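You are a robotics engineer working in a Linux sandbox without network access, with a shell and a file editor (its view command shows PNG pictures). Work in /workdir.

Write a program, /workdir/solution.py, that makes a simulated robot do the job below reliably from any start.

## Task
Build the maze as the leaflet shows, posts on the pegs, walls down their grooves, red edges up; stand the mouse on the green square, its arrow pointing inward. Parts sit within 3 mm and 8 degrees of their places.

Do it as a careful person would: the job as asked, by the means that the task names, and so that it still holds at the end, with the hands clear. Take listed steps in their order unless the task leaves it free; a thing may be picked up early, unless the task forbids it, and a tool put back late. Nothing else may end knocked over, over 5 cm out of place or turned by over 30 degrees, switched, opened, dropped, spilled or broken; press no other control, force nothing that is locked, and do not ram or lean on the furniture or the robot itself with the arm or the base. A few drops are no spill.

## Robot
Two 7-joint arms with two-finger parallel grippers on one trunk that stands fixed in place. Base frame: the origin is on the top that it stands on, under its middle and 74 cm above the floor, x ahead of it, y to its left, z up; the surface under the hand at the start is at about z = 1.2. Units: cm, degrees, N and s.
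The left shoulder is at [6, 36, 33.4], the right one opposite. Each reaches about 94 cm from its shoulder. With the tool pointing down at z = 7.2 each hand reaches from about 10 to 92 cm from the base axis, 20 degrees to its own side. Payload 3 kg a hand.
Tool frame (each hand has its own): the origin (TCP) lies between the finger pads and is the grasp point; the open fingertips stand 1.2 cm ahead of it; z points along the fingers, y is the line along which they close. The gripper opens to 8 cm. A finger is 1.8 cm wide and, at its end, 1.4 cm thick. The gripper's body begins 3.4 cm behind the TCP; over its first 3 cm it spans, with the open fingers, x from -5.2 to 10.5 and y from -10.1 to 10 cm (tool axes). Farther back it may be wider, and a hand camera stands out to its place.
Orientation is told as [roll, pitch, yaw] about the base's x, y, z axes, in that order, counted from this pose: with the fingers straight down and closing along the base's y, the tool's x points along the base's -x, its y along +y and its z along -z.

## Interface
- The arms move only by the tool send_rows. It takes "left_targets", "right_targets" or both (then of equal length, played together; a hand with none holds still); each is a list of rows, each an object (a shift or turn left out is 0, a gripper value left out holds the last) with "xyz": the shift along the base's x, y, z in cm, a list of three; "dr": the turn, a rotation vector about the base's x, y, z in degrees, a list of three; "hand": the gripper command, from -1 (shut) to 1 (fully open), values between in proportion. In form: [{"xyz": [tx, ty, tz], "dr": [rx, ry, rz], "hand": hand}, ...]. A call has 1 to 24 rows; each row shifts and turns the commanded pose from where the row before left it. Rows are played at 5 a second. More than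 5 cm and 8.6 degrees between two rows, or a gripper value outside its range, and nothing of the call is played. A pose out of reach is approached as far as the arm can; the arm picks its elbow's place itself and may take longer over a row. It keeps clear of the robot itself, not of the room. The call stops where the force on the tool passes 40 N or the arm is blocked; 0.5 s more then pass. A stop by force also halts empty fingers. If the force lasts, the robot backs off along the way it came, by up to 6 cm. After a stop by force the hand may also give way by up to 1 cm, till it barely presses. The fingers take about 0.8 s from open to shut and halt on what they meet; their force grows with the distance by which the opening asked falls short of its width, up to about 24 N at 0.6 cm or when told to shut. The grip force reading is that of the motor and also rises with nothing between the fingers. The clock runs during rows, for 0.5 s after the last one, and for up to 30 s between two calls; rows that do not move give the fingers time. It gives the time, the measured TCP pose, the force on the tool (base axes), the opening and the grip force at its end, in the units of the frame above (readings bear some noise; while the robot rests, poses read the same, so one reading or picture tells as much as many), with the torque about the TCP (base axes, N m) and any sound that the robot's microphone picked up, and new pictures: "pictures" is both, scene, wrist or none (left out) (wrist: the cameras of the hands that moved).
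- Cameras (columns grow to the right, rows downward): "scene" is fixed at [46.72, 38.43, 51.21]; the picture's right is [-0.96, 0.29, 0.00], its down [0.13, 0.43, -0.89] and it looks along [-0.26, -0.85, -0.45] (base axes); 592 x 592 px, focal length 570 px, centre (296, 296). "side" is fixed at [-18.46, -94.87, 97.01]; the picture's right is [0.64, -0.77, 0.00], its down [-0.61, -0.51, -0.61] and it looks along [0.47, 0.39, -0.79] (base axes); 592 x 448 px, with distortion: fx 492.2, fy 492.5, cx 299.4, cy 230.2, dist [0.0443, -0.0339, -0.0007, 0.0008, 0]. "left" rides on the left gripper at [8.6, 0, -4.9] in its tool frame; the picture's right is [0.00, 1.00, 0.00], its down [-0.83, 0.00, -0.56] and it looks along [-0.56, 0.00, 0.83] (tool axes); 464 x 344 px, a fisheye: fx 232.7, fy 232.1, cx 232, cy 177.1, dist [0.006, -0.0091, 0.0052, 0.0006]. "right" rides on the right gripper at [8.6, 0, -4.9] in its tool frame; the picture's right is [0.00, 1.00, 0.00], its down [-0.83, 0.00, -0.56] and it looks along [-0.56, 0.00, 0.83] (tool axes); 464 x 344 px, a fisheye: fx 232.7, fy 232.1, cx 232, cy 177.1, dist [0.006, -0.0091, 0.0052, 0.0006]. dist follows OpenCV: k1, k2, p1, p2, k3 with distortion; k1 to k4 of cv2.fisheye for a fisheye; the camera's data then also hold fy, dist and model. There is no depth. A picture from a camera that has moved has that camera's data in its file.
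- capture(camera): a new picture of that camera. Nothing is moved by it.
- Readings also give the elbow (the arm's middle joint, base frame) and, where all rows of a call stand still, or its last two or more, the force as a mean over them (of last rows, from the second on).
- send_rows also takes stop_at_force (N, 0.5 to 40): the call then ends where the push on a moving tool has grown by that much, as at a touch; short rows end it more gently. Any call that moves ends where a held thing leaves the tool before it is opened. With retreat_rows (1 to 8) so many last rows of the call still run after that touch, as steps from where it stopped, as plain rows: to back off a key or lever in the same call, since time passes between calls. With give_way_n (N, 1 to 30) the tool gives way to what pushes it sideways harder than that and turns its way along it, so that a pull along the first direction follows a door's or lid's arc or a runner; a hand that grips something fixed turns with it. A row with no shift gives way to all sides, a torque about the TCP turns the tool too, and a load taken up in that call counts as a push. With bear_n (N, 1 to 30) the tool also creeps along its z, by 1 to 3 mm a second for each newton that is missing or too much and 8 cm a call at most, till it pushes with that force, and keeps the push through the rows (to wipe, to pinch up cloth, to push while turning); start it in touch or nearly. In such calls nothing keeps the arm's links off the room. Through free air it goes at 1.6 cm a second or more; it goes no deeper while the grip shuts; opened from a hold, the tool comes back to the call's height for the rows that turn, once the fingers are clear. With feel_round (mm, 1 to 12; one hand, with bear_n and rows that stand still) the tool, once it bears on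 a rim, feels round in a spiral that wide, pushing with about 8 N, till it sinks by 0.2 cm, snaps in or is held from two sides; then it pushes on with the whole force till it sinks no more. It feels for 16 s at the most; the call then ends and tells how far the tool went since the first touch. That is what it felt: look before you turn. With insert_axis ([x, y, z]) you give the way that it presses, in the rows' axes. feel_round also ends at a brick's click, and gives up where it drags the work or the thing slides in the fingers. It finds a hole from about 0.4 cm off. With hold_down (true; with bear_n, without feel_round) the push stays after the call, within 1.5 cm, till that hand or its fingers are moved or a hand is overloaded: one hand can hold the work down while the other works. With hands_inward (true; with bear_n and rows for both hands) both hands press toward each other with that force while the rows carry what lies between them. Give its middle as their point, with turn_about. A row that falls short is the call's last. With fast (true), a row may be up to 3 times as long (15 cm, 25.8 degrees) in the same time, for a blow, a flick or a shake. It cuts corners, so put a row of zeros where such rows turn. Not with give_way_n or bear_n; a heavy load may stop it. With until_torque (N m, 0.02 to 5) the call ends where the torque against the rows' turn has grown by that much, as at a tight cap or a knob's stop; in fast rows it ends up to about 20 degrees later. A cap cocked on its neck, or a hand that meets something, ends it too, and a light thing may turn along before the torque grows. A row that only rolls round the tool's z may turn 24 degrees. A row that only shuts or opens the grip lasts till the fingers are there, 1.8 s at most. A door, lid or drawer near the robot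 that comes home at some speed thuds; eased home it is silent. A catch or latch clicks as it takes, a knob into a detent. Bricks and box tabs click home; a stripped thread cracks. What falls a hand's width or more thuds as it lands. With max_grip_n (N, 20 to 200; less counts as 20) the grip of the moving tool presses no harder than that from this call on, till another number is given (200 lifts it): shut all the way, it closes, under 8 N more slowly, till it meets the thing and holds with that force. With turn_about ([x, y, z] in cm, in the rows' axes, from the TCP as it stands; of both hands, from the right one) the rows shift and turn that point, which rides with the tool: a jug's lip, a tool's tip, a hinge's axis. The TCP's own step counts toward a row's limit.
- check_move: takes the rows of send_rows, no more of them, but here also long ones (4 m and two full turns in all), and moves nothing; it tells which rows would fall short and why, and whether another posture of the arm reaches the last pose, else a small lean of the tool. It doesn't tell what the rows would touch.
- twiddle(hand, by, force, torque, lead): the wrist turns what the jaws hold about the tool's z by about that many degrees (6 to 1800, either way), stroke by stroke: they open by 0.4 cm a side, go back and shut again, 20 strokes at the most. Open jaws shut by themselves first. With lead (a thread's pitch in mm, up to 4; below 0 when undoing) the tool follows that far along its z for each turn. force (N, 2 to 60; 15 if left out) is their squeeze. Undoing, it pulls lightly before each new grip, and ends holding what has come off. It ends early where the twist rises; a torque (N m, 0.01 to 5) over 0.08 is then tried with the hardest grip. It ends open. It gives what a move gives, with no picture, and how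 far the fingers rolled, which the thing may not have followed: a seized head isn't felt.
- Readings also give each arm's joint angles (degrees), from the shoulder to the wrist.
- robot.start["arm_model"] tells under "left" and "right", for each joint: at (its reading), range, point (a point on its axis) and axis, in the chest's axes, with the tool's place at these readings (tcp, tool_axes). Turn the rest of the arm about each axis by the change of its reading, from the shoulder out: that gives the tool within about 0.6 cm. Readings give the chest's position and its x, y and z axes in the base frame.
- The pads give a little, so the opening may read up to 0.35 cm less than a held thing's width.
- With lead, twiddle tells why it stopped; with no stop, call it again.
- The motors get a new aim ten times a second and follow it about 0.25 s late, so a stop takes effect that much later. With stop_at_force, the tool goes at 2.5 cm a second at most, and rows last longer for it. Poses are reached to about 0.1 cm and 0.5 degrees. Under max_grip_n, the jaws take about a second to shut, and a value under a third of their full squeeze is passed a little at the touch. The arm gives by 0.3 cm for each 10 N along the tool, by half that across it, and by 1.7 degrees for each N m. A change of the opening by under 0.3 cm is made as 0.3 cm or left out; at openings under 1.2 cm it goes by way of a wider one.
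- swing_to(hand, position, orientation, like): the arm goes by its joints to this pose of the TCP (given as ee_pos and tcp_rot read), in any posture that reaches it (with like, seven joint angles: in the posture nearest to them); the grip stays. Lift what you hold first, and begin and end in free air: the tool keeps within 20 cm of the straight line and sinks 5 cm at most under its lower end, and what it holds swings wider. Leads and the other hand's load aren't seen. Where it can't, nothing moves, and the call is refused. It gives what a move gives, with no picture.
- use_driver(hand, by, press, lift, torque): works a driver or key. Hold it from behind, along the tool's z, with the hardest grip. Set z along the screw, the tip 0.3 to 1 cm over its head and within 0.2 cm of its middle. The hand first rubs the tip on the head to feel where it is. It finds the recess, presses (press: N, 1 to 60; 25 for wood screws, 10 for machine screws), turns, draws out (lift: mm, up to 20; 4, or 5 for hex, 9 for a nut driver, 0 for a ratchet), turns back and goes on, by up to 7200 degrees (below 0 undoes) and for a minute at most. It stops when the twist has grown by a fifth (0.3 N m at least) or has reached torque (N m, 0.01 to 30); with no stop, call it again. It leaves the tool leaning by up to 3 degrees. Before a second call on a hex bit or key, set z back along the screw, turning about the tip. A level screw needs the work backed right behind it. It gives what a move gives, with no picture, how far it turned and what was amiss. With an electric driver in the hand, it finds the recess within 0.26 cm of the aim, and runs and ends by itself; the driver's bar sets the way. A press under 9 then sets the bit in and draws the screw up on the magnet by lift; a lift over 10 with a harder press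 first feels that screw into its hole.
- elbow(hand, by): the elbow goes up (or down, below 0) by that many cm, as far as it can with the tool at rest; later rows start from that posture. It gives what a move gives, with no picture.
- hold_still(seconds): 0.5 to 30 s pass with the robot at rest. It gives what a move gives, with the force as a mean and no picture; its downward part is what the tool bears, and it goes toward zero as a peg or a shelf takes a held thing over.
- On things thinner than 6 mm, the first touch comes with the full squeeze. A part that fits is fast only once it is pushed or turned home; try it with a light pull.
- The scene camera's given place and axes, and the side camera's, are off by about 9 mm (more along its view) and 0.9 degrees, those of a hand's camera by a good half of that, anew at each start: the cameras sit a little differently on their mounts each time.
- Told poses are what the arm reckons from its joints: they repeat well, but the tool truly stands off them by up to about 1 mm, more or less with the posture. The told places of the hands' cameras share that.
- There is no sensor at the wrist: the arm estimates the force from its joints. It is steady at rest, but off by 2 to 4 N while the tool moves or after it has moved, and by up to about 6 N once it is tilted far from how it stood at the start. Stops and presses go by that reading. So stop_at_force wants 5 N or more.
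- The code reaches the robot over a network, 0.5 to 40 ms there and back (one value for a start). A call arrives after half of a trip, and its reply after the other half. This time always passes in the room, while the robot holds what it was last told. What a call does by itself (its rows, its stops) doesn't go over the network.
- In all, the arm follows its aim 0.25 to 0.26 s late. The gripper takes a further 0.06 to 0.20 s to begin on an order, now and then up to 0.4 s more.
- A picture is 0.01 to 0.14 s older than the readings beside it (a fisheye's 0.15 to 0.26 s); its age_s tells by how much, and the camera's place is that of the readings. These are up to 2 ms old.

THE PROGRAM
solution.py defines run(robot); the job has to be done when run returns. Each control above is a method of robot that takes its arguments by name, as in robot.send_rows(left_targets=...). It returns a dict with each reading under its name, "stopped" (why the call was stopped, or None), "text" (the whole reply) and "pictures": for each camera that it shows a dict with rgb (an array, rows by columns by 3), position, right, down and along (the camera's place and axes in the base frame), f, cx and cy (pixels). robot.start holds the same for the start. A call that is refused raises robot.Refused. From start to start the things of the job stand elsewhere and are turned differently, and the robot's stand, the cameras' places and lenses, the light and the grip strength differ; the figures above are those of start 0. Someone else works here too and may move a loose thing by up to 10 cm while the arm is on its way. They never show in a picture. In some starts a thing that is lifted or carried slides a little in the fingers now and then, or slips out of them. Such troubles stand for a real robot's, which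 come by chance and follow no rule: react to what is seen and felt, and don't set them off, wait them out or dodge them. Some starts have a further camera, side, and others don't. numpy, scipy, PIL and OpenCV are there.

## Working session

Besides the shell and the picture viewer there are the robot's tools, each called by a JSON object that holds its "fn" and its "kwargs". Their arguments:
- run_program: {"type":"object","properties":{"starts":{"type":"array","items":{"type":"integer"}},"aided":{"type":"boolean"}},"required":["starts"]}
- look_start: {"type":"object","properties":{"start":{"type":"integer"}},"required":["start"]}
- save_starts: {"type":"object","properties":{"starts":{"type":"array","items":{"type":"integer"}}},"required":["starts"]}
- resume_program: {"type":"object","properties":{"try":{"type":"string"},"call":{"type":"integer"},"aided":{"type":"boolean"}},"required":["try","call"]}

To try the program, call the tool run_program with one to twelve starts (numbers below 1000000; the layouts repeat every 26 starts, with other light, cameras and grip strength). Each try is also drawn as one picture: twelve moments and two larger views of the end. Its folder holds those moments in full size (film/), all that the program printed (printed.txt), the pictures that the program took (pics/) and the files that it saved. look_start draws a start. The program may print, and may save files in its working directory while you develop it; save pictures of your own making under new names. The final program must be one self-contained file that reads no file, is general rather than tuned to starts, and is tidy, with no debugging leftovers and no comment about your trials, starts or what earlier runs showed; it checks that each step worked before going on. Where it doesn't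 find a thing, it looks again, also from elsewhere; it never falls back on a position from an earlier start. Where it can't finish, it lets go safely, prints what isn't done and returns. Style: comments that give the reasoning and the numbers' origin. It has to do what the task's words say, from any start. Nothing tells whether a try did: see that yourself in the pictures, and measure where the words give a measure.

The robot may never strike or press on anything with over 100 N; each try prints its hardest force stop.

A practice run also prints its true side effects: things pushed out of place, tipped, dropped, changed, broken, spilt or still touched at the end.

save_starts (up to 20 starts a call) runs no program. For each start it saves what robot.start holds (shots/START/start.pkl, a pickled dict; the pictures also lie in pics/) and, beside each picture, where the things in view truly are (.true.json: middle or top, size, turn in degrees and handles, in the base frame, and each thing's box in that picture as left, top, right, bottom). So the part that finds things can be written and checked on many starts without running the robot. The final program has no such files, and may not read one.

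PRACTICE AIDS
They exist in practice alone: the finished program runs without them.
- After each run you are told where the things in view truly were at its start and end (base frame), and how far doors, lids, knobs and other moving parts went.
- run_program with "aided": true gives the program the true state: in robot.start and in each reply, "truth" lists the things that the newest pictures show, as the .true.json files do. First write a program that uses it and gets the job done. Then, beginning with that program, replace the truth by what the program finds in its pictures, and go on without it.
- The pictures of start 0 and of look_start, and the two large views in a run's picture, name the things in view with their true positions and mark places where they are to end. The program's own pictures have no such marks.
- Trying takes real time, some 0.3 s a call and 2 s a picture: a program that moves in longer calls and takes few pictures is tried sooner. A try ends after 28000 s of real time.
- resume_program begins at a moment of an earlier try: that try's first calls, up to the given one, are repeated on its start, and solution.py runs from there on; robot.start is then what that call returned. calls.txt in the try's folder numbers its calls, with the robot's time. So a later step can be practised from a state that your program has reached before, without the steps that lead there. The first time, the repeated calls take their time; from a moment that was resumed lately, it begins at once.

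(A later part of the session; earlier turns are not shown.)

```bash
cd /workdir; cat src/50_room.py src/60_sight.py
```

```text
# ---------------------------------------------------------------------------
# What is in the way, and ways round it
# ---------------------------------------------------------------------------

# The robot's camera mast (foot, plate and leaning pole) and the back of an arm's base.
MAST = [(np.eye(4), (-3.5, -3.5, 0), (3.5, 3.5, 8.5)), (np.eye(4), (-12, -2.9, 8.5), (7.2, 2.9, 10.5)),
        (shift(z=9) @ turn('y', -10), (-2.5, -2.5, 0), (2.5, 2.5, 90))]
BASE_BACK = (-15.5, -9.5, 0), (-4, 9.5, 7)
# Upright columns as the robot reckons them (felt out with check_move): radius, bottom, top.
MAST_FOOT, BASE_FOOT, BASE_NECK = (4.3, 0, 3.5), (7.15, 4.5, 14.2), (6.0, 0, 33.4)
FOOT_ASIDE = (0.4, 0.65)  # a base's foot lies this far ahead of its axis and toward the mast
FOOT_GUARD = 9.0          # a standing part that is forced nearer to the foot's middle wedges fast under its bulge
# The board is screwed to a bench that stands in a corner of the room.
BOARD_AHEAD = 36.0                   # of the robot, give or take 2 cm
BENCH_BACK, BENCH_END = 38.0, -60.0  # from the board's middle
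# Further along it stand a scrap tray, another kit and that kit's leaflet.
NEIGHBOURS = [((-14, 57, 0), (4, 80, 5)), ((-14, 80, 0), (4, 150, 14)), ((5, 66, 0), (BENCH_BACK, 150, 27))]
# The leaflet leans back by 30 degrees; its frame lies in the middle of its lower edge.
LEAFLET_LEAN, LEAFLET_HALF, LEAFLET_LENGTH = 30.0, 21.5, 30.0
LEAFLET_FOOT = 18.0  # behind the board's middle, give or take a few cm


class Loose:
    """A part that is not built in yet, and from how far it was seen."""

    def __init__(self, kind, frame, seen_from=np.inf):
        self.kind, self.frame, self.seen_from = kind, frame, seen_from
        self.presses = 0  # how often it was pressed toward a seat
        self.escapes = 0  # how often a hand came for it in vain

    @property
    def upright(self):
        return self.frame[2, 2] > 0.998

    @property
    def standing(self):
        """Upright on the table or on the board's floor."""
        return self.upright and min(abs(self.frame[2, 3]), abs(self.frame[2, 3] - FLOOR)) < 0.05

    @property
    def middle(self):
        return middle_of(self.kind, self.frame)


class Room:
    """What is known to be where."""

    def __init__(self, arms):
        self.arms = arms
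        self.feet = np.array([arm.shoulder[:2] + FOOT_ASIDE * np.sign(arm.shoulder[:2] * (1, -1)) for arm in arms])
        self.board = None
        self.leaflet = None
        self.built = []    # slots
        self.loose = []
        self.mishaps = []  # (arm, the tool's pose at which something went wrong)

    def things(self, without=()):
        """The board and all parts as boxes, but for the given slots and loose parts."""
        if self.board is None:
            return []
        half_x, half_y = 1.5 * PITCH + 1, 2 * PITCH + 1
        boxes = [(self.board, (-half_x, -half_y, 0), (half_x, half_y, FLOOR))]
        boxes += [box_of(slot[0], self.board @ seat(slot)) for slot in RIM + self.built if slot not in without]
        boxes += [(self.board @ seat(slot), (-PEG[0], -PEG[0], 0), (PEG[0], PEG[0], PEG[1])) for slot in LEAFLET[0]]
        return boxes + [box for part in self.loose if part not in without for box in solids(part.kind, part.frame)]

    def caps(self):
        """Boxes round all that is red and not a standing loose part."""
        tops = [box_of(slot[0], self.board @ seat(slot)) for slot in RIM + self.built]
        return ([(frame, (x, y, high[2] - CAP), high) for frame, (x, y, _), high in tops]
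                + [box_of(part.kind, part.frame) for part in self.loose if not part.standing])

    def easel(self):
        """The leaflet's stand as a box; as wide as it may be while its place is not known."""
        frame, half = self.leaflet, LEAFLET_HALF
        if frame is None:
            frame, half = ((shift(x=BOARD_AHEAD + LEAFLET_FOOT - 3), 200) if self.board is None else
                           (self.board @ shift(x=LEAFLET_FOOT - 1), LEAFLET_HALF + 6))
        return frame @ turn('y', LEAFLET_LEAN), (0, -half, 0), (16, half, LEAFLET_LENGTH)

    def blockers(self, looking=None):
        """The big things that may stand between an arm's camera and the table, as boxes."""
        boxes = MAST + [self.easel()]
        for arm in self.arms:
            boxes += [(shift(*arm.shoulder[:2]), (-6.5, -6.5, 0), (6.5, 6.5, arm.shoulder[2])), (shift(*arm.shoulder[:2]), *BASE_BACK)]
            middles = arm.links(arm.joints)[1][0]
            boxes += [(pose(place=middle), (-0.8 * radius,) * 3, (0.8 * radius,) * 3) for middle, radius in zip(middles, Arm.LINK_RADII)]
        if looking and looking.held:
            boxes.append(box_of(looking.held.kind, looking.tool @ looking.held.frame))
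        return boxes

    def off_feet(self, points):
        """How far points stay outside the guards round the arms' bases."""
        return norm(points[..., None, :2] - self.feet).min() - FOOT_GUARD

    def on_board(self, point):
        x, y, _ = apply(inv(self.board), point)
        return abs(x) < 1.5 * PITCH + 1.3 and abs(y) < 2 * PITCH + 1.3

    def on_table(self, point):
        """Whether a place is on the bench near the board, but not on the board or under the leaflet."""
        x, y, _ = apply(inv(self.board), point)
        under_leaflet = Boxes([self.easel()]).distance(np.r_[point[:2], 1]) < 0
        return -45 < x < BENCH_BACK and BENCH_END < y < NEIGHBOURS[0][0][1] and not self.on_board(point) and not under_leaflet

    def floor(self, point):
        return FLOOR * self.on_board(point)

    def parked(self, arm):
        """A high posture, turned to the arm's own side as far as the room's wall lets it."""
        options = np.array([[q1, -25, 0, 120, 0, 85, np.clip(q1, -45, 0)] for q1 in range(-70, 1, 10)], float)
        end = -50 if self.board is None else self.board[1, 3] + BENCH_END
        return options[np.argmax(arm.links(options)[0][:, 1, 3] > end + 15)]


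class Space:
    """The free space of one arm, with the other in a given posture.

    Gaps are what is left beyond a margin. The robot stops by itself 2 cm short of its own
    body, and keeps a wrist 5.5 cm farther from the other arm than that; the room's walls and
    the leaflet are known to about half of 1 cm."""
    OWN_MARGIN, WRIST_MARGIN, ROOM_MARGIN = 2.0, 5.5, 1.0

    def __init__(self, room, arm, other_posture, without=()):
        self.room, self.arm = room, arm
        other = next(each for each in room.arms if each is not arm)
        tools, middles = other.links(other_posture)
        self.other = (np.vstack([middles[0], apply(tools[0], [(0, -6, -5), (0, 6, -5), (9, 0, -6), (0, 0, -14), (0, 0, -22)])]),
                      np.r_[Arm.LINK_RADII, 7, 7, 3, 7, 5])
        self.columns = ([(np.zeros(2), *MAST_FOOT)] + [(foot, *BASE_FOOT) for foot in room.feet]
                        + [(each.shoulder[:2], *BASE_NECK) for each in room.arms])
        self.backs = Boxes((shift(*each.shoulder[:2]), *BASE_BACK) for each in room.arms)
        self.furniture = Boxes(MAST + [room.easel()] + ([] if room.board is None else [(room.board, *box) for box in NEIGHBOURS]))
        self.things = Boxes(room.things(without))

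    def _gap(self, points, radii):
        own = np.minimum(self.backs.distance(points), (norm(points[..., None, :] - self.other[0]) - self.other[1]).min(-1))
        for middle, radius, bottom, top in self.columns:
            across, over = norm(points[..., :2] - middle) - radius, np.maximum(points[..., 2] - top, bottom - points[..., 2])
            own = np.minimum(own, np.where(over > 0, np.hypot(np.maximum(across, 0), over), across))
        x, y = (BOARD_AHEAD - 3, -np.inf) if self.room.board is None else self.room.board[:2, 3]
        room = np.minimum(self.furniture.distance(points), np.minimum(x + BENCH_BACK - points[..., 0], points[..., 1] - y - BENCH_END))
        return (np.minimum(own - self.OWN_MARGIN, room - self.ROOM_MARGIN) - radii).min(-1)

    def hand_gaps(self, tools, shape):
        """For poses of the tool: the gaps of these balls to the big things, to the parts and to the table."""
        points = np.einsum('nij,kj->nki', tools[:, :3, :3], shape[:, :3]) + tools[:, None, :3, 3]
        heights = points[..., 2] - shape[:, 3]
        near, gaps = heights < FLOOR + HEIGHT + 4, np.full(heights.shape, np.inf)
        gaps[near] = self.things.distance(points[near])
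        return self._gap(points, shape[:, 4]), (gaps - shape[:, 3]).min(-1), heights.min(-1)

    def link_gaps(self, postures):
        """The gaps of the arm's links, and of its wrist and hand to its own shoulder."""
        tools, middles = self.arm.links(postures)
        radii = Arm.LINK_RADII
        gap = np.minimum(self._gap(middles[:, :10], radii[:10]), (middles[:, :10, 2] - radii[:10]).min(1) - 7)
        hand = np.einsum('nij,kj->nki', tools[:, :3, :3], BULK[:, :3] * self.arm.mirror) + tools[:, None, :3, 3]
        front, front_radii = np.concatenate([middles[:, :3], hand], 1), np.r_[radii[:3], BULK[:, 3]]
        own = (norm(front[:, :, None] - middles[:, None, 10:]) - front_radii[:, None] - radii[10:]).min((1, 2))
        other = (norm(middles[:, :1] - self.other[0]) - self.other[1]).min(1) - radii[0] - self.WRIST_MARGIN
        return np.minimum(gap, np.minimum(own, other) - self.OWN_MARGIN)

    def postures(self, tool):
        """The clear postures at a pose, and how awkward each is (about 1 for each fault)."""
        postures = self.arm.postures(tool)
        gap = self.link_gaps(postures)
        postures, gap = postures[gap > 0], gap[gap > 0]
        middles = self.arm.links(postures)[1]
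        plane = np.cross(middles[:, 0] - self.arm.shoulder, Z)
        elbow_out = np.abs(((middles[:, 6] - self.arm.shoulder) * plane).sum(1)) / norm(plane)
        return postures, ((np.maximum(1 - self.arm.play(postures) / 15, 0) ** 2).sum(1) + elbow_out / 40
                          + np.maximum(1 - gap / 3, 0) + np.maximum(55 - postures[:, 3], 0) / 15
                          + np.maximum(30 - middles[:, 6, 2], 0) / 5 + np.maximum(2 - self.arm.freedom(postures) / 0.04, 0)
                          + 1.5 * (np.abs(postures[:, 4]) > 100))

    def distrust(self, tool):
        """The cost of going again to where something went wrong; twice the very same is enough."""
        cost = 0
        for arm, old in self.room.mishaps:
            distance, angle = norm(old[:3, 3] - tool[:3, 3]), angle_between(old, tool)
            if arm is self.arm and distance < 4 and angle < 40:
                cost += 3 if distance < 1 and angle < 8 else 0.5
        return cost if cost < 6 else np.inf

    def descent(self, tools, shape, least=0.15, leeway=0.0):
        """For a line of poses from the lowest up: how awkward they are, and the postures at the highest
        from which the arm can follow them, best first. The hand keeps least off the parts and the
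        table; it may use up leeway of the margin round the big things."""
        big, *others = np.min(self.hand_gaps(np.array(tools), shape), 1)
        small = min(*others, 4)
        if big < -leeway or min(others) < least or self.distrust(tools[0]) == np.inf:
            return np.inf, []
        postures, cost = self.postures(tools[0])
        for tool in tools[1:]:
            higher, higher_cost = self.postures(tool)
            change = np.abs(higher[:, None] - postures).max(-1)
            total = np.where(change < 30, np.maximum(cost, higher_cost[:, None]) + change / 100, np.inf).min(1, initial=np.inf)
            postures, cost = higher[total < np.inf], total[total < np.inf]
        if not len(postures):
            return np.inf, []
        order = np.argsort(cost)
        order = order[cost[order] < cost.min() + 0.5]
        return cost.min() + max(1 - big / 2, 0) + max(1 - small / 0.6, 0) + self.distrust(tools[0]), postures[order]

    def route(self, start, goal, shape, detour, freedom):
        """Postures through which the arm swings clear from start to goal, or None.

        swing_to goes straight by the joints as long as the tool keeps within 20 cm of
        its line and sinks less than 5 cm, so longer legs are cut in halves."""
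        def gaps(postures):
            big, small, height = self.hand_gaps(self.arm.links(postures)[0], shape)
            return np.array([np.minimum(big, self.link_gaps(postures)), small, height, self.arm.freedom(postures)]).min(1)

        def line(first, last):
            return np.linspace(first, last, 3 + int(np.abs(last - first).max() / 3))

        def clear(first, last):
            return (gaps(line(first, last)) > least).all()

        def legs(first, last):
            places = self.arm.links(line(first, last))[0][:, :3, 3]
            astray = norm(places - np.linspace(places[0], places[-1], len(places))).max()
            if astray < 16 and places[:, 2].min() > min(places[0, 2], places[-1, 2]) - 3:
                return [last]
            return legs(first, (first + last) / 2) + legs((first + last) / 2, last)

        # The hand stays over parts that are not known yet, and nowhere comes closer to things than at its ends.
        least = np.minimum(gaps(np.array([start, goal])), (2, 3, HEIGHT + 2, freedom)) - (0.3, 0.3, 0.3, 0.005)
        if not detour and clear(start, goal):
            return legs(start, goal)
        dice = np.random.default_rng(detour)
        for spread, count in itertools.product((8, 16, 30, 50), (1, 2)):
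            for _ in range(40):
                vias = np.linspace(start, goal, count + 2)[1:-1] + dice.normal(0, spread, 7) + dice.normal(0, spread / 2, (count, 7))
                path = [start, *np.clip(vias, self.arm.range[:, 0] + 8, self.arm.range[:, 1] - 8), goal]
                if np.min(path, 0)[3] > 35 and (gaps(np.array(path[1:-1])) > least).all() and all(map(clear, path, path[1:])):
                    return sum(map(legs, path, path[1:]), [])
        return None


# ---------------------------------------------------------------------------
# Finding things in a picture
# ---------------------------------------------------------------------------

LEVEL = np.array([1, 1, 0.01, 0.01, 0.01, 10])  # how a part that stands on the table may lie off a guess
# The share of its top's edges that makes a part sure; the cap of a wall that lies flat reaches about 0.7.
SURE = {'post': 0.6, 'wall': 0.8, 'mouse': 0.6}


def find_board(view):
    """The board's pose, guessed from its two printed squares and fitted by its edges; or None."""
    (red, green, blue), hue = view.rgb.astype(float).transpose(2, 0, 1), view.tint
    yellow = (hue < -15) & (green < red) & (blue < 0.35 * green)
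    masks = (hue < -40) & (green > 1.2 * red), cv2.dilate(yellow.astype(np.uint8), np.ones((3, 3))) > 0
    starts, goals = ([frame[:3, 3] + FLOOR * Z for frame, length, width in view.patches(mask, FLOOR)
                      if SQUARE < width and length < 3 * SQUARE] for mask in masks)
    eye, across = view.camera[:3, 3], node(*CHEQUERED_CELL) - node(*GREEN_CELL)
    for start, goal in itertools.product(starts, goals):
        # The known distance of the squares makes up for the camera's uncertain height.
        scale = norm(across) / norm(goal - start)
        if abs(scale - 1) < 0.15:
            yaw = np.degrees(np.arctan2(*(goal - start)[1::-1]) - np.arctan2(*across[1::-1]))
            guess = pose(place=eye + ((start + goal) / 2 - eye) * scale - FLOOR * Z) @ turn('z', yaw)
            board, share = fit([view], BOARD_EDGES, guess, [1, 1, 1, 1.5, 1.5, 2], (6, 4, 3, 2, 2), rim_boxes(guess))
            note('board share', share, untwist(board).round(2)) #DEV
            if share > 0.55:
                return board
    return None


def rim_boxes(board):
    return [box_of(slot[0], board @ seat(slot)) for slot in RIM]


def fit_standing(view, kind, guess, blockers):
    """The pose of a part that stands near guess, and the share of its top's edges that agree."""
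    return fit([view], TOP_EDGES[kind], guess, LEVEL, (max(2, 0.35 * view.scale(guess)), 2, 2), blockers)


def outline(kind, frame, margin=0.0):
    """Points round the top of a part."""
    half_x, half_y = np.add(HALF[kind], margin)
    return apply(frame, [(x * half_x, y * half_y, TALL[kind]) for x in (-1, -0.5, 0, 0.5, 1) for y in (-1, 1)])


def guess_standing(view, reds, floor):
    """Red patches of a cap's size, and red marks beside a blue patch, as (kind, poses to try)."""
    noses = [frame for frame, length, width in view.patches(view.blues, floor + 0.5) if 1.5 < width and length < 8]
    for frame, length, width in view.patches(reds, floor + TALL['mouse']):
        for nose in noses:
            if 0.7 < width and length < 2.8 and 1.2 < apart(frame, nose) < 3.6:
                yaw = np.degrees(np.arctan2(*(nose - frame)[1::-1, 3]))
                yield 'mouse', [flat(*frame[:2, 3], yaw + more, floor) @ shift(x=-BLOCK_AT) for more in (0, -20, 20)]
    for frame, length, width in view.patches(reds, floor + HEIGHT):
        frame = shift(z=floor) @ frame
        blur = 2 / view.scale(frame)
        if 7 < length < 9.5 + blur and width < 1.7 + blur:
            yield 'wall', [frame]
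        elif 1.0 < width and length < 2.4 + blur:
            yield 'post', [frame @ turn('z', yaw) for yaw in (0, 30, 60)]  # too small for its patch to tell its turn


def find_standing(view, floor, wanted, blockers, caps):
    """The parts that stand on a floor, in full view at places that are wanted, as
    (kind, pose). The red of caps, which are known to be something else, is left out."""
    reds, found = view.reds.copy(), []
    reds[reds > 0] = ~view.covered(np.argwhere(reds)[:, ::-1], caps, 0.25)
    for kind, guesses in guess_standing(view, reds, floor):
        # The mouse's arrow, or a piece of a wall's cap, must not pass for a post.
        taken = Boxes(box_of(*each) for each in found).distance(guesses[0][:3, 3] + Z) < 0.3
        margin = 0.3 if kind == 'post' else -1.0 if kind == 'mouse' else -0.3
        if not taken and wanted(guesses[0][:3, 3]) and view.shows(outline(kind, guesses[0], margin), blockers).all():
            frame, share = max((fit_standing(view, kind, guess, blockers) for guess in guesses), key=lambda result: result[1])
            note('  seen', kind, frame[:3, 3].round(2), round(yaw_of(frame), 1), round(share, 2)) #DEV
            if share > SURE[kind]:
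                found.append((kind, frame))
    return found


def find_leaflet(view, board):
    """The leaflet's frame, from where its sides stand out against the wood; or None."""
    guess = board @ shift(x=LEAFLET_FOOT)
    lean, across, up = turn('y', LEAFLET_LEAN), np.arange(-32, 32, 0.2), np.linspace(2, 12, 11)
    pixels = view.project(apply(guess @ lean, [[(0, y, z) for y in across] for z in up]))
    red, _, blue = view.sample(view.rgb, pixels).astype(float).transpose(2, 0, 1)
    paper = np.median(blue / (red + 1), 0)  # white, grey and black have twice the wood's share of blue
    span, rim = round(2 * LEAFLET_HALF / 0.2), 8
    step = np.convolve(paper, np.repeat([1, -1], rim), 'same')
    start = rim + np.argmax(step[rim:-span - rim] - step[span + rim:-rim])
    guess = guess @ shift(y=across[start] + LEAFLET_HALF)
    edges = moved(np.concatenate([edge(side * LEAFLET_HALF, Z, np.linspace(1, 13, 25), side, -X, NONE, PALE)
                                  for side in (Y, -Y)]), lean)
    frame, share = fit([view], edges, guess, [1, 1, 0.01, 0.01, 0.01, 1], (6, 4, 2, 2), rim_boxes(board))
    note('leaflet', untwist(inv(board) @ frame).round(2), round(share, 2)) #DEV
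    return frame if share > 0.5 else None


def fit_held(view, held, tool):
    """The pose of a held part in the frame of the tool that holds it, the share of
    its edges that agree, and whether it has slid.

    The pads leave it free only to slide along them and to swivel between them. A free fit
    always agrees a little better, so it counts only if it is clearly better and clearly elsewhere."""
    upright = held.grip.upright
    edges, top = (moved(each[held.kind], held.expected) for each in (ALL_EDGES if upright else FALLEN_EDGES, TOP_EDGES))
    fingers = finger_boxes(tool, held.width)

    def fit_from(start, coarse, fine):
        if upright:
            start, _ = fit([view], top, start, coarse, (10, 6, 4), fingers)
        return fit([view], edges, start, fine, (4, 3, 2, 2) if upright else (8, 6, 4, 3, 2), fingers)

    firm, share = fit_from(tool, *[(0.15, 0.1, 0.15, 0.3, 0.3, 0.3)] * 2)
    free, free_share = max((fit_from(shift(z=-drop) @ tool @ turn('y', swivel), (0.5, 0.1, 0.5, 0.3, 5, 0.3), (0.3, 0.1, 0.3, 0.3, 5, 0.3))
                            for drop, swivel in itertools.product((0, 0.6, 1.2), (0, -10, 10))), key=lambda result: result[1])
    corners = outline(held.kind, held.expected)
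    slid = free_share > share + 0.15 and norm(view.project(apply(free, corners)) - view.project(apply(firm, corners))).max() > 2
    note('held', untwist(inv(tool @ held.expected) @ (free if slid else firm) @ held.expected).round(2), round(share, 2), round(free_share, 2), 'SLID' * int(slid)) #DEV
    return inv(tool) @ (free if slid else firm) @ held.expected, free_share if slid else share, slid


# ---------------------------------------------------------------------------
# Finding parts that have fallen
# ---------------------------------------------------------------------------

def strange(view, known):
    """For every second row and column: 1 where an unknown part shows, -1 where the
    table or the board does, and 0 where that is unclear or one of the known boxes shows.

    Upward faces are bright and neutral, with 1.5 to 1.7 times the wood's share of blue;
    upright faces are dim and take on the wood's colour; the board is under a quarter as bright as the wood."""
    red, _, blue = view.colours[:, ::2, ::2]
    hue, lit = view.tint[::2, ::2], view.lit[::2, ::2] > 0
    wood = lit & (blue < 0.7 * red) & (red > 40) & (np.abs(hue) < 10)
    if wood.sum() < 300:
        wood = lit & (hue > 20)
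        blue = blue / 0.55
    else:
        blue = blue / np.median(blue[wood] / red[wood])
    bright = np.percentile(red[wood], 70) if wood.any() else 140
    signs = -1.0 * ((blue < 1.17 * red) | (blue < 0.55 * bright) | (hue < -15))
    signs[((blue > 1.38 * red) & (blue > bright) & (hue > -15)) | (view.reds | view.blues)[::2, ::2] > 0] = 1
    signs = cv2.morphologyEx(signs, cv2.MORPH_CLOSE, np.ones((3, 3))) * lit  # over a post's dark groove
    signs[signs != 0] *= ~view.covered(2 * np.argwhere(signs)[:, ::-1], view.hand() + known, 0.2)
    return signs.astype(np.float32)


def faces(low, high):
    """Rows of a point on a box's faces and its normal, which is as long as its share of the area."""
    middle, half, rows = np.add(high, low) / 2, np.subtract(high, low) / 2, []
    for axis, sign in itertools.product(range(3), (1, -1)):
        counts = np.where(np.arange(3) == axis, 1, np.ceil(half / 0.4)).astype(int)
        grid, normal = (np.array(list(np.ndindex(*counts))) * 2 + 1 - counts) * half / counts, sign * np.eye(3)[axis]
        rows += [np.r_[middle + point + half * normal, normal * 4 * half.prod() / half[axis] / len(grid)] for point in grid]
    return np.array(rows)


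def skin(kind):
    """The same for a part. Of the mouse, only the bare circuit board and the block have any area: its wheels are black."""
    half_x, half_y = WALL_BODY if kind == 'wall' else HALF[kind][0], HALF[kind][1]
    if kind != 'mouse':
        return faces((-half_x, -half_y, 0), (half_x, half_y, HEIGHT))
    plate = faces((-half_x, -PLATE[0][1], PLATE_FACES[0]), (half_x, PLATE[0][1], PLATE_FACES[1]))
    bare = (np.abs(plate[:, 1]) < np.interp(plate[:, 0], *np.transpose(PLATE))) & ((plate[:, 0] > BLOCK_AT + BLOCK_HALF) | (plate[:, 5] < 0))
    block = faces((BLOCK_AT - BLOCK_HALF, -BLOCK_HALF, PLATE_FACES[1]), (BLOCK_AT + BLOCK_HALF, BLOCK_HALF, TALL[kind]))
    wheels = faces(AXLE - (0.8, half_y, AXLE[2]), AXLE + (0.8, half_y, AXLE[2])) * np.repeat([1, 0], 3)
    return np.vstack([plate[bare], block[(block[:, 4] == 0) & (block[:, 5] >= 0)], wheels])


def cover(views, signs, kind, seed, things):
    """The pose near seed in which a part covers most of what is strange in these pictures and
    least of the table, and that area. The best poses of each round, shaken ever less, make the next."""
    points, normals = np.hsplit(skin(kind) - (0, 0, TALL[kind] / 2, 0, 0, 0), 2)
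    maps = [cv2.GaussianBlur(each, (0, 0), 0.8) for each in signs]

    def areas(turns, middles):
        placed, facing = points @ turns.transpose(0, 2, 1) + middles[:, None], normals @ turns.transpose(0, 2, 1)
        total = 0
        for view, image in zip(views, maps):
            rays = view.camera[:3, 3] - placed
            seen = np.maximum((facing * rays).sum(-1) / norm(rays), 0)
            total = total + (seen * view.sample(image, view.project(placed) / 2)).sum(1) / len(views)
        # It rests on the table or on something, and within nothing.
        heights = np.minimum(things.distance(placed[:, ::5]), placed[:, ::5, 2]).min(1)
        return total - 3 * np.abs(heights)

    dice, count = np.random.default_rng(0), 400
    leans = dice.normal(0, 30, (count, 2)) * (dice.random((count, 2)) < 0.4)
    leans[:, 0] += dice.choice((0, 90, 180), count, p=(0.2, 0.4, 0.4) if kind == 'mouse' else (0.15, 0.85, 0))
    turns = Rotation.from_euler('xyz', np.c_[leans, dice.uniform(0, 360, count)], degrees=True)
    middles = seed + dice.normal(0, 1, (count, 3))
    for shake in np.geomspace(1, 0.05, 16):
        best = np.repeat(np.argsort(-areas(turns.as_matrix(), middles))[:20], 8)
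        turns = Rotation.from_rotvec(dice.normal(0, 14 * shake, (len(best), 3)), degrees=True) * turns[best]
        middles = middles[best] + dice.normal(0, 0.7 * shake, (len(best), 3))
    area = areas(turns.as_matrix(), middles)
    return pose(turns[area.argmax()].as_matrix(), middles[area.argmax()]) @ shift(z=-TALL[kind] / 2), area.max()


def fit_fallen(views, kind, guess, blockers, leeway):
    """The pose of a part that lies about at guess, and the share of its edges that agree.
    One that lies flat can only shift and turn on its floor; any other by about leeway in cm."""
    up = np.abs(guess[2, :3]) > 0.9999
    spread = np.r_[np.where(up, 0.01, 0.5), np.where(up, 6, 0.01)] if up.any() else np.repeat([leeway, 15 * leeway], 3)
    return fit(views, FALLEN_EDGES[kind], guess, spread, (4, 3, 2, 2), blockers)


def find_fallen(views, seed, floor, things, blockers):
    """The part that lies at seed, as (kind, pose); or None. The first of things is the board."""
    blockers = things[1:] + blockers
    signs = [strange(view, blockers) for view in views]
    near = Boxes(box for box in things if Boxes([box]).distance(seed) < 9)
    round_seed = seed + np.mgrid[-2:2:9j, -2:2:9j, 0:0:1j].reshape(3, 9, 9).T
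    blue = np.mean([view.sample(view.blues[::2, ::2] * each, view.project(round_seed) / 2) for view, each in zip(views, signs)])
    kinds = ['mouse'] if blue > 0.05 else ['post', 'wall']
    (guess, area), kind = max(((cover(views, signs, kind, seed, near), kind) for kind in kinds), key=lambda result: result[0][1])
    # Only the edges tell top from foot and nose from tail. Most parts come to lie flat, so that is believed sooner.
    results, pivot = [], PLATE_FACES[0] if kind == 'mouse' else HEIGHT / 2
    for end in [guess] + [guess @ shift(z=pivot) @ turn(axis, 180) @ shift(z=-pivot) for axis in ('xyz' if kind == 'mouse' else 'x')]:
        results.append(fit_fallen(views, kind, end, blockers, 0.4))
        frame, share = fit_fallen(views, kind, laid_flat(kind, end, floor), blockers, 0.4)
        results.append((frame, share + 0.06))
    frame, share = max(results, key=lambda result: result[1])
    note('fallen', kind, middle_of(kind, frame).round(2), frame[2, :3].round(2), 'area', round(area, 1), 'shares', [round(float(each), 2) for _, each in results]) #DEV
    return (kind, frame) if area > 1.2 and share > 0.45 else None
```

```bash
cd /workdir; cat src/70_survey.py; cat dev/dry.py; cat dev/story.sh; cat dev/res.py
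```

```text
# ---------------------------------------------------------------------------
# Getting to know the bench
# ---------------------------------------------------------------------------

ALOFT = FLOOR + HEIGHT + 4  # a hand that is not at work on the table stays this high
LOOK_DOWN = pose(np.array([Y, X, -Z]).T)  # a camera that looks straight down, as it does from an unturned hand


class Surveyor:
    """Moves the arms about and keeps the room's picture up to date."""

    def __init__(self, robot):
        self.arms = [Arm(robot, 'right'), Arm(robot, 'left')]
        self.room = Room(self.arms)
        self.sightings = []  # (arm, its tool's pose, the board's pose in its camera's frame)
        self.hints = []      # places where a part was last, before it fell or vanished

    def other(self, arm):
        return self.arms[arm is self.arms[0]]

    def space(self, arm, without=()):
        """The arm's free space once the other arm is parked."""
        return Space(self.room, arm, self.room.parked(self.other(arm)), without)

    def travel(self, arm, postures):
        """Swings to the nearest of these postures that there is a way to."""
        space = Space(self.room, arm, self.other(arm).joints)
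        goals = sorted(postures, key=lambda goal: norm(goal - arm.joints))
        for attempt in range(6):
            # The robot may refuse a leg that seems clear: then another goal is tried, and a roundabout way.
            freedom = 0.05 if arm.held and attempt < 4 else 0
            way = space.route(arm.joints, goals[5 * attempt % len(goals)], arm.shape(), attempt // 2 % 2 * attempt, freedom)
            if way and all(map(arm.swing, way)):
                return
        raise Failed(f'no clear way for the {arm.side} arm')

    def is_parked(self, arm):
        return np.abs(arm.joints - self.room.parked(arm)).max() < 12

    def park(self, arm):
        if not self.is_parked(arm):
            self.travel(arm, [self.room.parked(arm)])

    def go(self, arm, postures):
        self.park(self.other(arm))
        self.travel(arm, postures)

    def outlooks(self, arm, point, distance, headings=range(0, 360, 30), leans=(0, 17, 34)):
        """The ways to look down at a point, as (cost, the tool's pose, postures), best first."""
        space, found = self.space(arm), []
        for heading, lean in itertools.product(headings, leans):
            tool = flat(*point[:2], heading) @ turn('y', -lean) @ shift(z=distance) @ LOOK_DOWN @ inv(arm.mount)
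            cost, postures = space.descent([tool], arm.shape(), least=ALOFT)
            if cost < np.inf:
                found.append((cost + lean / 30 + norm(postures - arm.joints).min() / 100, tool, postures))
        return sorted(found, key=lambda option: option[0])

    def look_from(self, arm, postures):
        if arm.held is None and arm.opening > 4:
            arm.jaws(2)  # open fingers hide more
        self.go(arm, postures)
        return arm.look()

    # -- the board and the cameras --

    def locate_board(self):
        """Looks along the bench till the board shows."""
        for arm in self.arms:
            # Up and back is away from the leaflet and the wall behind it, wherever they are.
            x, _, z = arm.tool[:3, 3]
            arm.move(shift(x=min(50 - x, 0), z=max(38 - z, 0)) @ arm.tool, 4)
        right, left = self.arms
        for arm, y in ((right, -25), (right, -45), (right, 0), (left, 25), (left, 0)):
            for _, _, postures in self.outlooks(arm, (BOARD_AHEAD, y), 48)[:1]:
                view = self.look_from(arm, postures)
                self.room.board = find_board(view)
                if self.room.board is not None:
                    self.record(arm, view, self.room.board)
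                    return arm
        raise Failed('the board is not to be seen')

    def record(self, arm, view, board):
        """Takes in a sighting of the board and works out anew where the board is and how the cameras sit."""
        self.sightings.append((arm, view.tool, inv(view.camera) @ board))
        guess = self.room.board

        def unpack(x):
            return (flat(guess[0, 3] + x[0], guess[1, 3] + x[1], yaw_of(guess) + x[2]),
                    {each: each.told_mount @ twist(six) for each, six in zip(self.arms, x[3:].reshape(2, 6))})

        def misses(x):
            # Told poses agree to about 0.04 cm and 0.1 degrees; a mount is off by about 0.6 cm and 0.6 degrees.
            found, mounts = unpack(x)
            return np.concatenate([untwist(inv(found) @ tool @ mounts[each] @ seen) / np.repeat([0.04, 0.1], 3)
                                   for each, tool, seen in self.sightings] + [x[3:] / 0.6])

        start = np.concatenate([np.zeros(3)] + [untwist(inv(each.told_mount) @ each.mount) for each in self.arms])
        result = least_squares(misses, start, loss='soft_l1', f_scale=2)
        self.room.board, mounts = unpack(result.x)
        note('adjust', untwist(self.room.board).round(3), result.x[3:].round(3), result.fun[-18:-12].round(1)) #DEV
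        for each in self.arms:
            each.mount = mounts[each]
        view.mount = arm.mount

    def calibrated(self, arm):
        return sum(each is arm for each, _, _ in self.sightings) >= 3

    def calibrate(self, arm):
        """Three sightings of the board with the hand turned well apart fix a camera's mount."""
        tried = [tool for each, tool, _ in self.sightings if each is arm]
        while not self.calibrated(arm):
            middle = self.room.board[:2, 3]
            nearer = (arm.shoulder[:2] - middle) * max(1 - 65 / norm(arm.shoulder[:2] - middle), 0)
            options = [(tool, postures) for _, tool, postures in self.outlooks(arm, middle + nearer, 32, leans=(17, 34) if tried else (0, 17))
                       if all(norm(untwist(inv(old) @ tool)[3:]) > 55 for old in tried)]
            if not options:
                raise Failed(f'the {arm.side} camera cannot be calibrated')
            tried.append(options[0][0])
            view = self.look_from(arm, options[0][1])
            board = find_board(view)
            if board is None:
                board = self.sight_board(arm, view, reach=6)
            if board is not None:
                self.record(arm, view, board)

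    def sight_board(self, arm, view, reach=3, near=np.eye(4)):
        """The board's pose as this picture shows it, best around a place on the board; or None."""
        blockers = self.room.blockers(arm) + self.room.things()[1:]
        spread = np.repeat([0.1, 0.15], 3) * reach / 3
        frame, share = fit([view], moved(BOARD_EDGES, inv(near)), self.room.board @ near, spread, (reach, 3, 2, 2), blockers)
        note('sight board', round(share, 2), untwist(inv(self.room.board @ near) @ frame).round(3)) #DEV
        return frame @ inv(near) if share > 0.55 else None

    def locate_leaflet(self, arm):
        for _, tool, postures in self.outlooks(arm, self.room.board[:2, 3] + (12, 0), 40, headings=(0, -20, 20), leans=(34,)):
            view = self.look_from(arm, postures)
            board = self.sight_board(arm, view)
            if board is not None:
                self.record(arm, view, board)
            self.room.leaflet = find_leaflet(view, self.room.board)
            if self.room.leaflet is not None:
                return

    # -- the loose parts --

    def observe(self, arm, view):
        """Brings the list of standing loose parts up to date with a picture."""
        room, eye, blockers = self.room, view.camera[:3, 3], self.room.blockers(arm)
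        built = Boxes(box_of(slot[0], room.board @ seat(slot)) for slot in RIM + room.built)

        def steep(point):  # the steeper the view, the better it tells a place
            return norm(point[:2] - eye[:2]) < 1.5 * eye[2]

        found = find_standing(view, 0, lambda point: steep(point) and room.on_table(point), blockers, room.caps())
        if self.missing():
            found += find_standing(view, FLOOR, lambda point: steep(point) and room.on_board(point) and built.distance(point + Z) > 0.7,
                                   blockers, room.caps())
        unseen = [part for part in room.loose if part.standing]
        for kind, frame in found:
            distance = norm(frame[:3, 3] - eye)
            known = [part for part in unseen if part.kind == kind and apart(part.frame, frame) < 1.5]
            if not known:
                room.loose.append(Loose(kind, frame, distance))
                note('new', kind, frame[:3, 3].round(1), round(yaw_of(frame))) #DEV
                continue
            part = known[0]
            unseen.remove(part)
            if distance < part.seen_from + 5 or apart(part.frame, frame) > distance / 40:
                part.frame, part.seen_from = nearest_alike(kind, frame, part.frame), distance
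        for part in unseen:
            # Even in a glare its top keeps a tint of over 10.
            marks = apply(part.frame, [(BLOCK_AT * (part.kind == 'mouse'), y, TALL[part.kind]) for y in (-0.5, 0, 0.5)])
            if (steep(part.middle) and view.shows(outline(part.kind, part.frame), blockers + room.things([part])[1:]).all()
                    and view.sample(view.tint, view.project(marks)[None]).max() < 10):
                self.lose(part)

    def lose(self, part):
        note('gone', part.kind, part.middle.round(1)) #DEV
        self.room.loose.remove(part)
        self.hints.append(part.middle)

    def missing(self):
        """How many of the parts still needed are not known to be anywhere."""
        needed = [slot[0] for step in LEAFLET for slot in step if slot not in self.room.built]
        known = [part.kind for part in self.room.loose] + [arm.held.kind for arm in self.arms if arm.held]
        return sum(max(needed.count(kind) - known.count(kind), 0) for kind in HALF)

    def handicap(self, arm):
        """What it costs to get an arm ready."""
        return 0.6 * (not self.is_parked(self.other(arm))) + 0.8 * (not self.calibrated(arm))

    def looks_at(self, point, distance):
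        """Pictures of a point from above, the handiest first, each from well off the others; as (arm, view)."""
        options = [(cost + self.handicap(arm), arm, tool, postures) for arm in self.arms
                   for cost, tool, postures in self.outlooks(arm, point, distance)]
        eyes, faults = [], 0
        for _, arm, tool, postures in sorted(options, key=lambda option: option[0]):
            eye = (tool @ arm.mount)[:3, 3]
            if faults < 3 and all(norm(eye - other) > 0.4 * distance for other in eyes):
                eyes.append(eye)
                try:
                    self.calibrate(arm)
                    view = self.look_from(arm, postures)
                except Failed:
                    faults += 1
                    continue
                board = self.sight_board(arm, view) if distance > 35 else None
                if board is not None:
                    self.record(arm, view, board)
                self.observe(arm, view)
                yield arm, view

    def oddities(self, view, blockers):
        """The places on the bench where a picture shows something unknown of a part's size, the largest first."""
        room, eye = self.room, view.camera[:3, 3]
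        signs = strange(view, room.things()[1:] + blockers)
        found = []
        for frame, length, width in view.patches(np.kron(signs > 0, np.ones((2, 2))), FLOOR + 0.6):
            point = frame[:3, 3] + (FLOOR + 0.6) * Z
            if (0.6 < width < 9 and 1.2 < length < 16 and norm(point[:2] - eye[:2]) < eye[2]
                    and (room.on_table(point) or room.on_board(point)) and room.off_feet(point) > -0.5):
                found.append((length * width, point))
        return [point for _, point in sorted(found, key=lambda each: -each[0])]

    def inspect(self, point):
        """Finds out what lies at a place, from up to four sides."""
        views = []
        for arm, view in itertools.islice(self.looks_at(point, 21), 4):
            if not views:
                near = [odd for odd in self.oddities(view, self.room.blockers(arm)) if norm(odd - point) < 5]
                if not near or not self.missing():
                    return
                point = near[0]
            views.append(view)
        if len(views) > 1:
            blockers = MAST + [self.room.easel()]
            dump('fallen', views, point, self.room.floor(point), self.room.things(), blockers) #DEV
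            found = find_fallen(views, point, self.room.floor(point), self.room.things(), blockers)
            if found:
                self.room.loose.append(Loose(*found))

    def search(self):
        """Looks over the bench, from ever more places, till all parts are found. Where there
        are hints it begins with them, and also follows up whatever may be a fallen part."""
        x, y = self.room.board[:2, 3]
        hints, self.hints, inspected = self.hints, [], []
        places = ([(point, 30) for point in hints] + [((x, y + side), 42) for side in (-33, 33)]
                  + [((x + ahead, y + side), 36) for ahead, side in ((-20, 30), (-20, -30), (-20, 0), (14, 36), (14, -36), (0, 0))]
                  + [((x + ahead, y + side), 28) for ahead in (-26, -6, 16) for side in (-48, -28, -9, 9, 28, 48)])
        for point, distance in places:
            if not self.missing():
                break
            for arm, view in itertools.islice(self.looks_at(point, distance), 1):
                if hints:
                    self.follow_up(view, self.room.blockers(arm), inspected)
        self.hints = []

    def follow_up(self, view, blockers, inspected):
        """Inspects a picture's oddities, each twice at the most: one patch may be two parts that touch."""
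        def visits(point):
            return sum(norm(point - old) < 2 for old in inspected)

        for _ in range(3):
            point = min(self.oddities(view, blockers), key=visits, default=None) if self.missing() else None
            if point is not None and visits(point) < 2:
                inspected.append(point)
                self.inspect(point)
import sys; sys.path.insert(0,'dev')
from feas import *
LEAF={}
try: LEAF=eval(open('dev/leaf.txt').read())
except Exception: pass
def setup(i):
    P=world(i); room=P.room
    last=[P.arms[0]]; P.last=last; P.handicap=lambda arm: 0.3*(arm is not last[0])
    for arm in P.arms: arm.reading=dict(arm.reading); arm.reading[arm.side+'_joint angles']=list(room.parked(arm))
    if i in LEAF: room.leaflet=room.board@flat(*LEAF[i])
    else:
        ys=[(inv(room.board)@p.frame)[1,3] for p in room.loose if (inv(room.board)@p.frame)[0,3]>17]
        room.leaflet=room.board@shift(18,min([0]+[y-25 for y in ys if y>0])+max([0]+[y+25 for y in ys if y<0]))
    return P
if __name__=='__main__':
  for i in map(int,sys.argv[1:]):
    P=setup(i); room=P.room; t0=time.time(); n=0
    try:
      for step in LEAFLET:
        for slot in P.order(step):
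            for k in range(5):
                c=next((m for m in P.moves(slot) if m.part),None)
                if c is None: raise Failed('none')
                n+=1; arm=P.last[0]=c.fetch.arm
                room.loose.remove(c.part); to=None
                if c.grip is None:
                    print(i,slot,'PUSH' if c.beside else 'DRAG',arm.side,c.part.kind,c.part.frame[:2,3].round(1),c.stroke.round(1),untwist(c.fetch.end@DOWN).round(1),'%.1f'%c.cost,flush=True)
                    room.loose.append(Loose(c.part.kind,pose(place=c.stroke*(1-0.7*c.beside/norm(c.stroke)))@c.part.frame)); continue
                if not c.bring:
                    arm.held=Held(c.grip,c.grip.width); to=P.staging(arm,np.eye(4),slot); arm.held=None
                    room.loose.append(Loose(c.part.kind,to.frame))
                if c.cost>5.5 or not c.bring or slot[0]=="mouse" and c.cost>1.6: print(i,slot,arm.side,c.part.kind,c.part.frame[:2,3].round(1),c.grip.name,'%.1f'%c.cost,'direct short %.1f'%c.bring.short if c.bring else 'relay %s'%to.frame[:2,3].round(),flush=True)
                if c.bring: room.built.append(slot); break
            else: raise Failed('loop')
    except Failed as e: print(i,slot,'FAILED',e,[(p.kind,p.frame[:2,3].round(1)) for p in room.loose if p.kind==slot[0]])
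    print(i,'carries',n,'cpu %.0f'%(time.time()-t0),flush=True)
#!/bin/bash
# story.sh run : the decisions of a run
grep -E "PLAN|FAULT|LOSS|ROUND|DEV|# fallen|# new|# gone|PUT AWAY|meeting|# result|REFUSED.* 0$|SLID|check_move|blocked|passed|backed" $1/log.txt | cut -c1-${2:-170}
import sys,re,glob,numpy as np
R={'post':[],'wall':[],'mouse':[]}
for d in sys.argv[1:]:
    for l in open(d+'/log.txt'):
        m=re.search(r"result \('(\w+)'.*?\)\) \[([^\]]*)\] ([\d.]+) (\w+)",l)
        if m: R[m.group(1)].append([float(x) for x in m.group(2).split()]+[float(m.group(3)),m.group(4)=='True'])
for k,v in R.items():
    v=np.array(v); n=np.linalg.norm(v[:,:3],axis=1); a=np.linalg.norm(v[:,3:6],axis=1)
    print(k,len(v),'pos',np.percentile(n,[50,90,97,100]).round(2),'ang',np.percentile(a,[50,90,97,100]).round(1),'share',np.percentile(v[:,6],[0,5,50]),'felt',v[:,7].mean().round(2))
    for r in v[(n>0.18)|(a>3.5)|(v[:,6]<0.55)]: print('   ',r)
```

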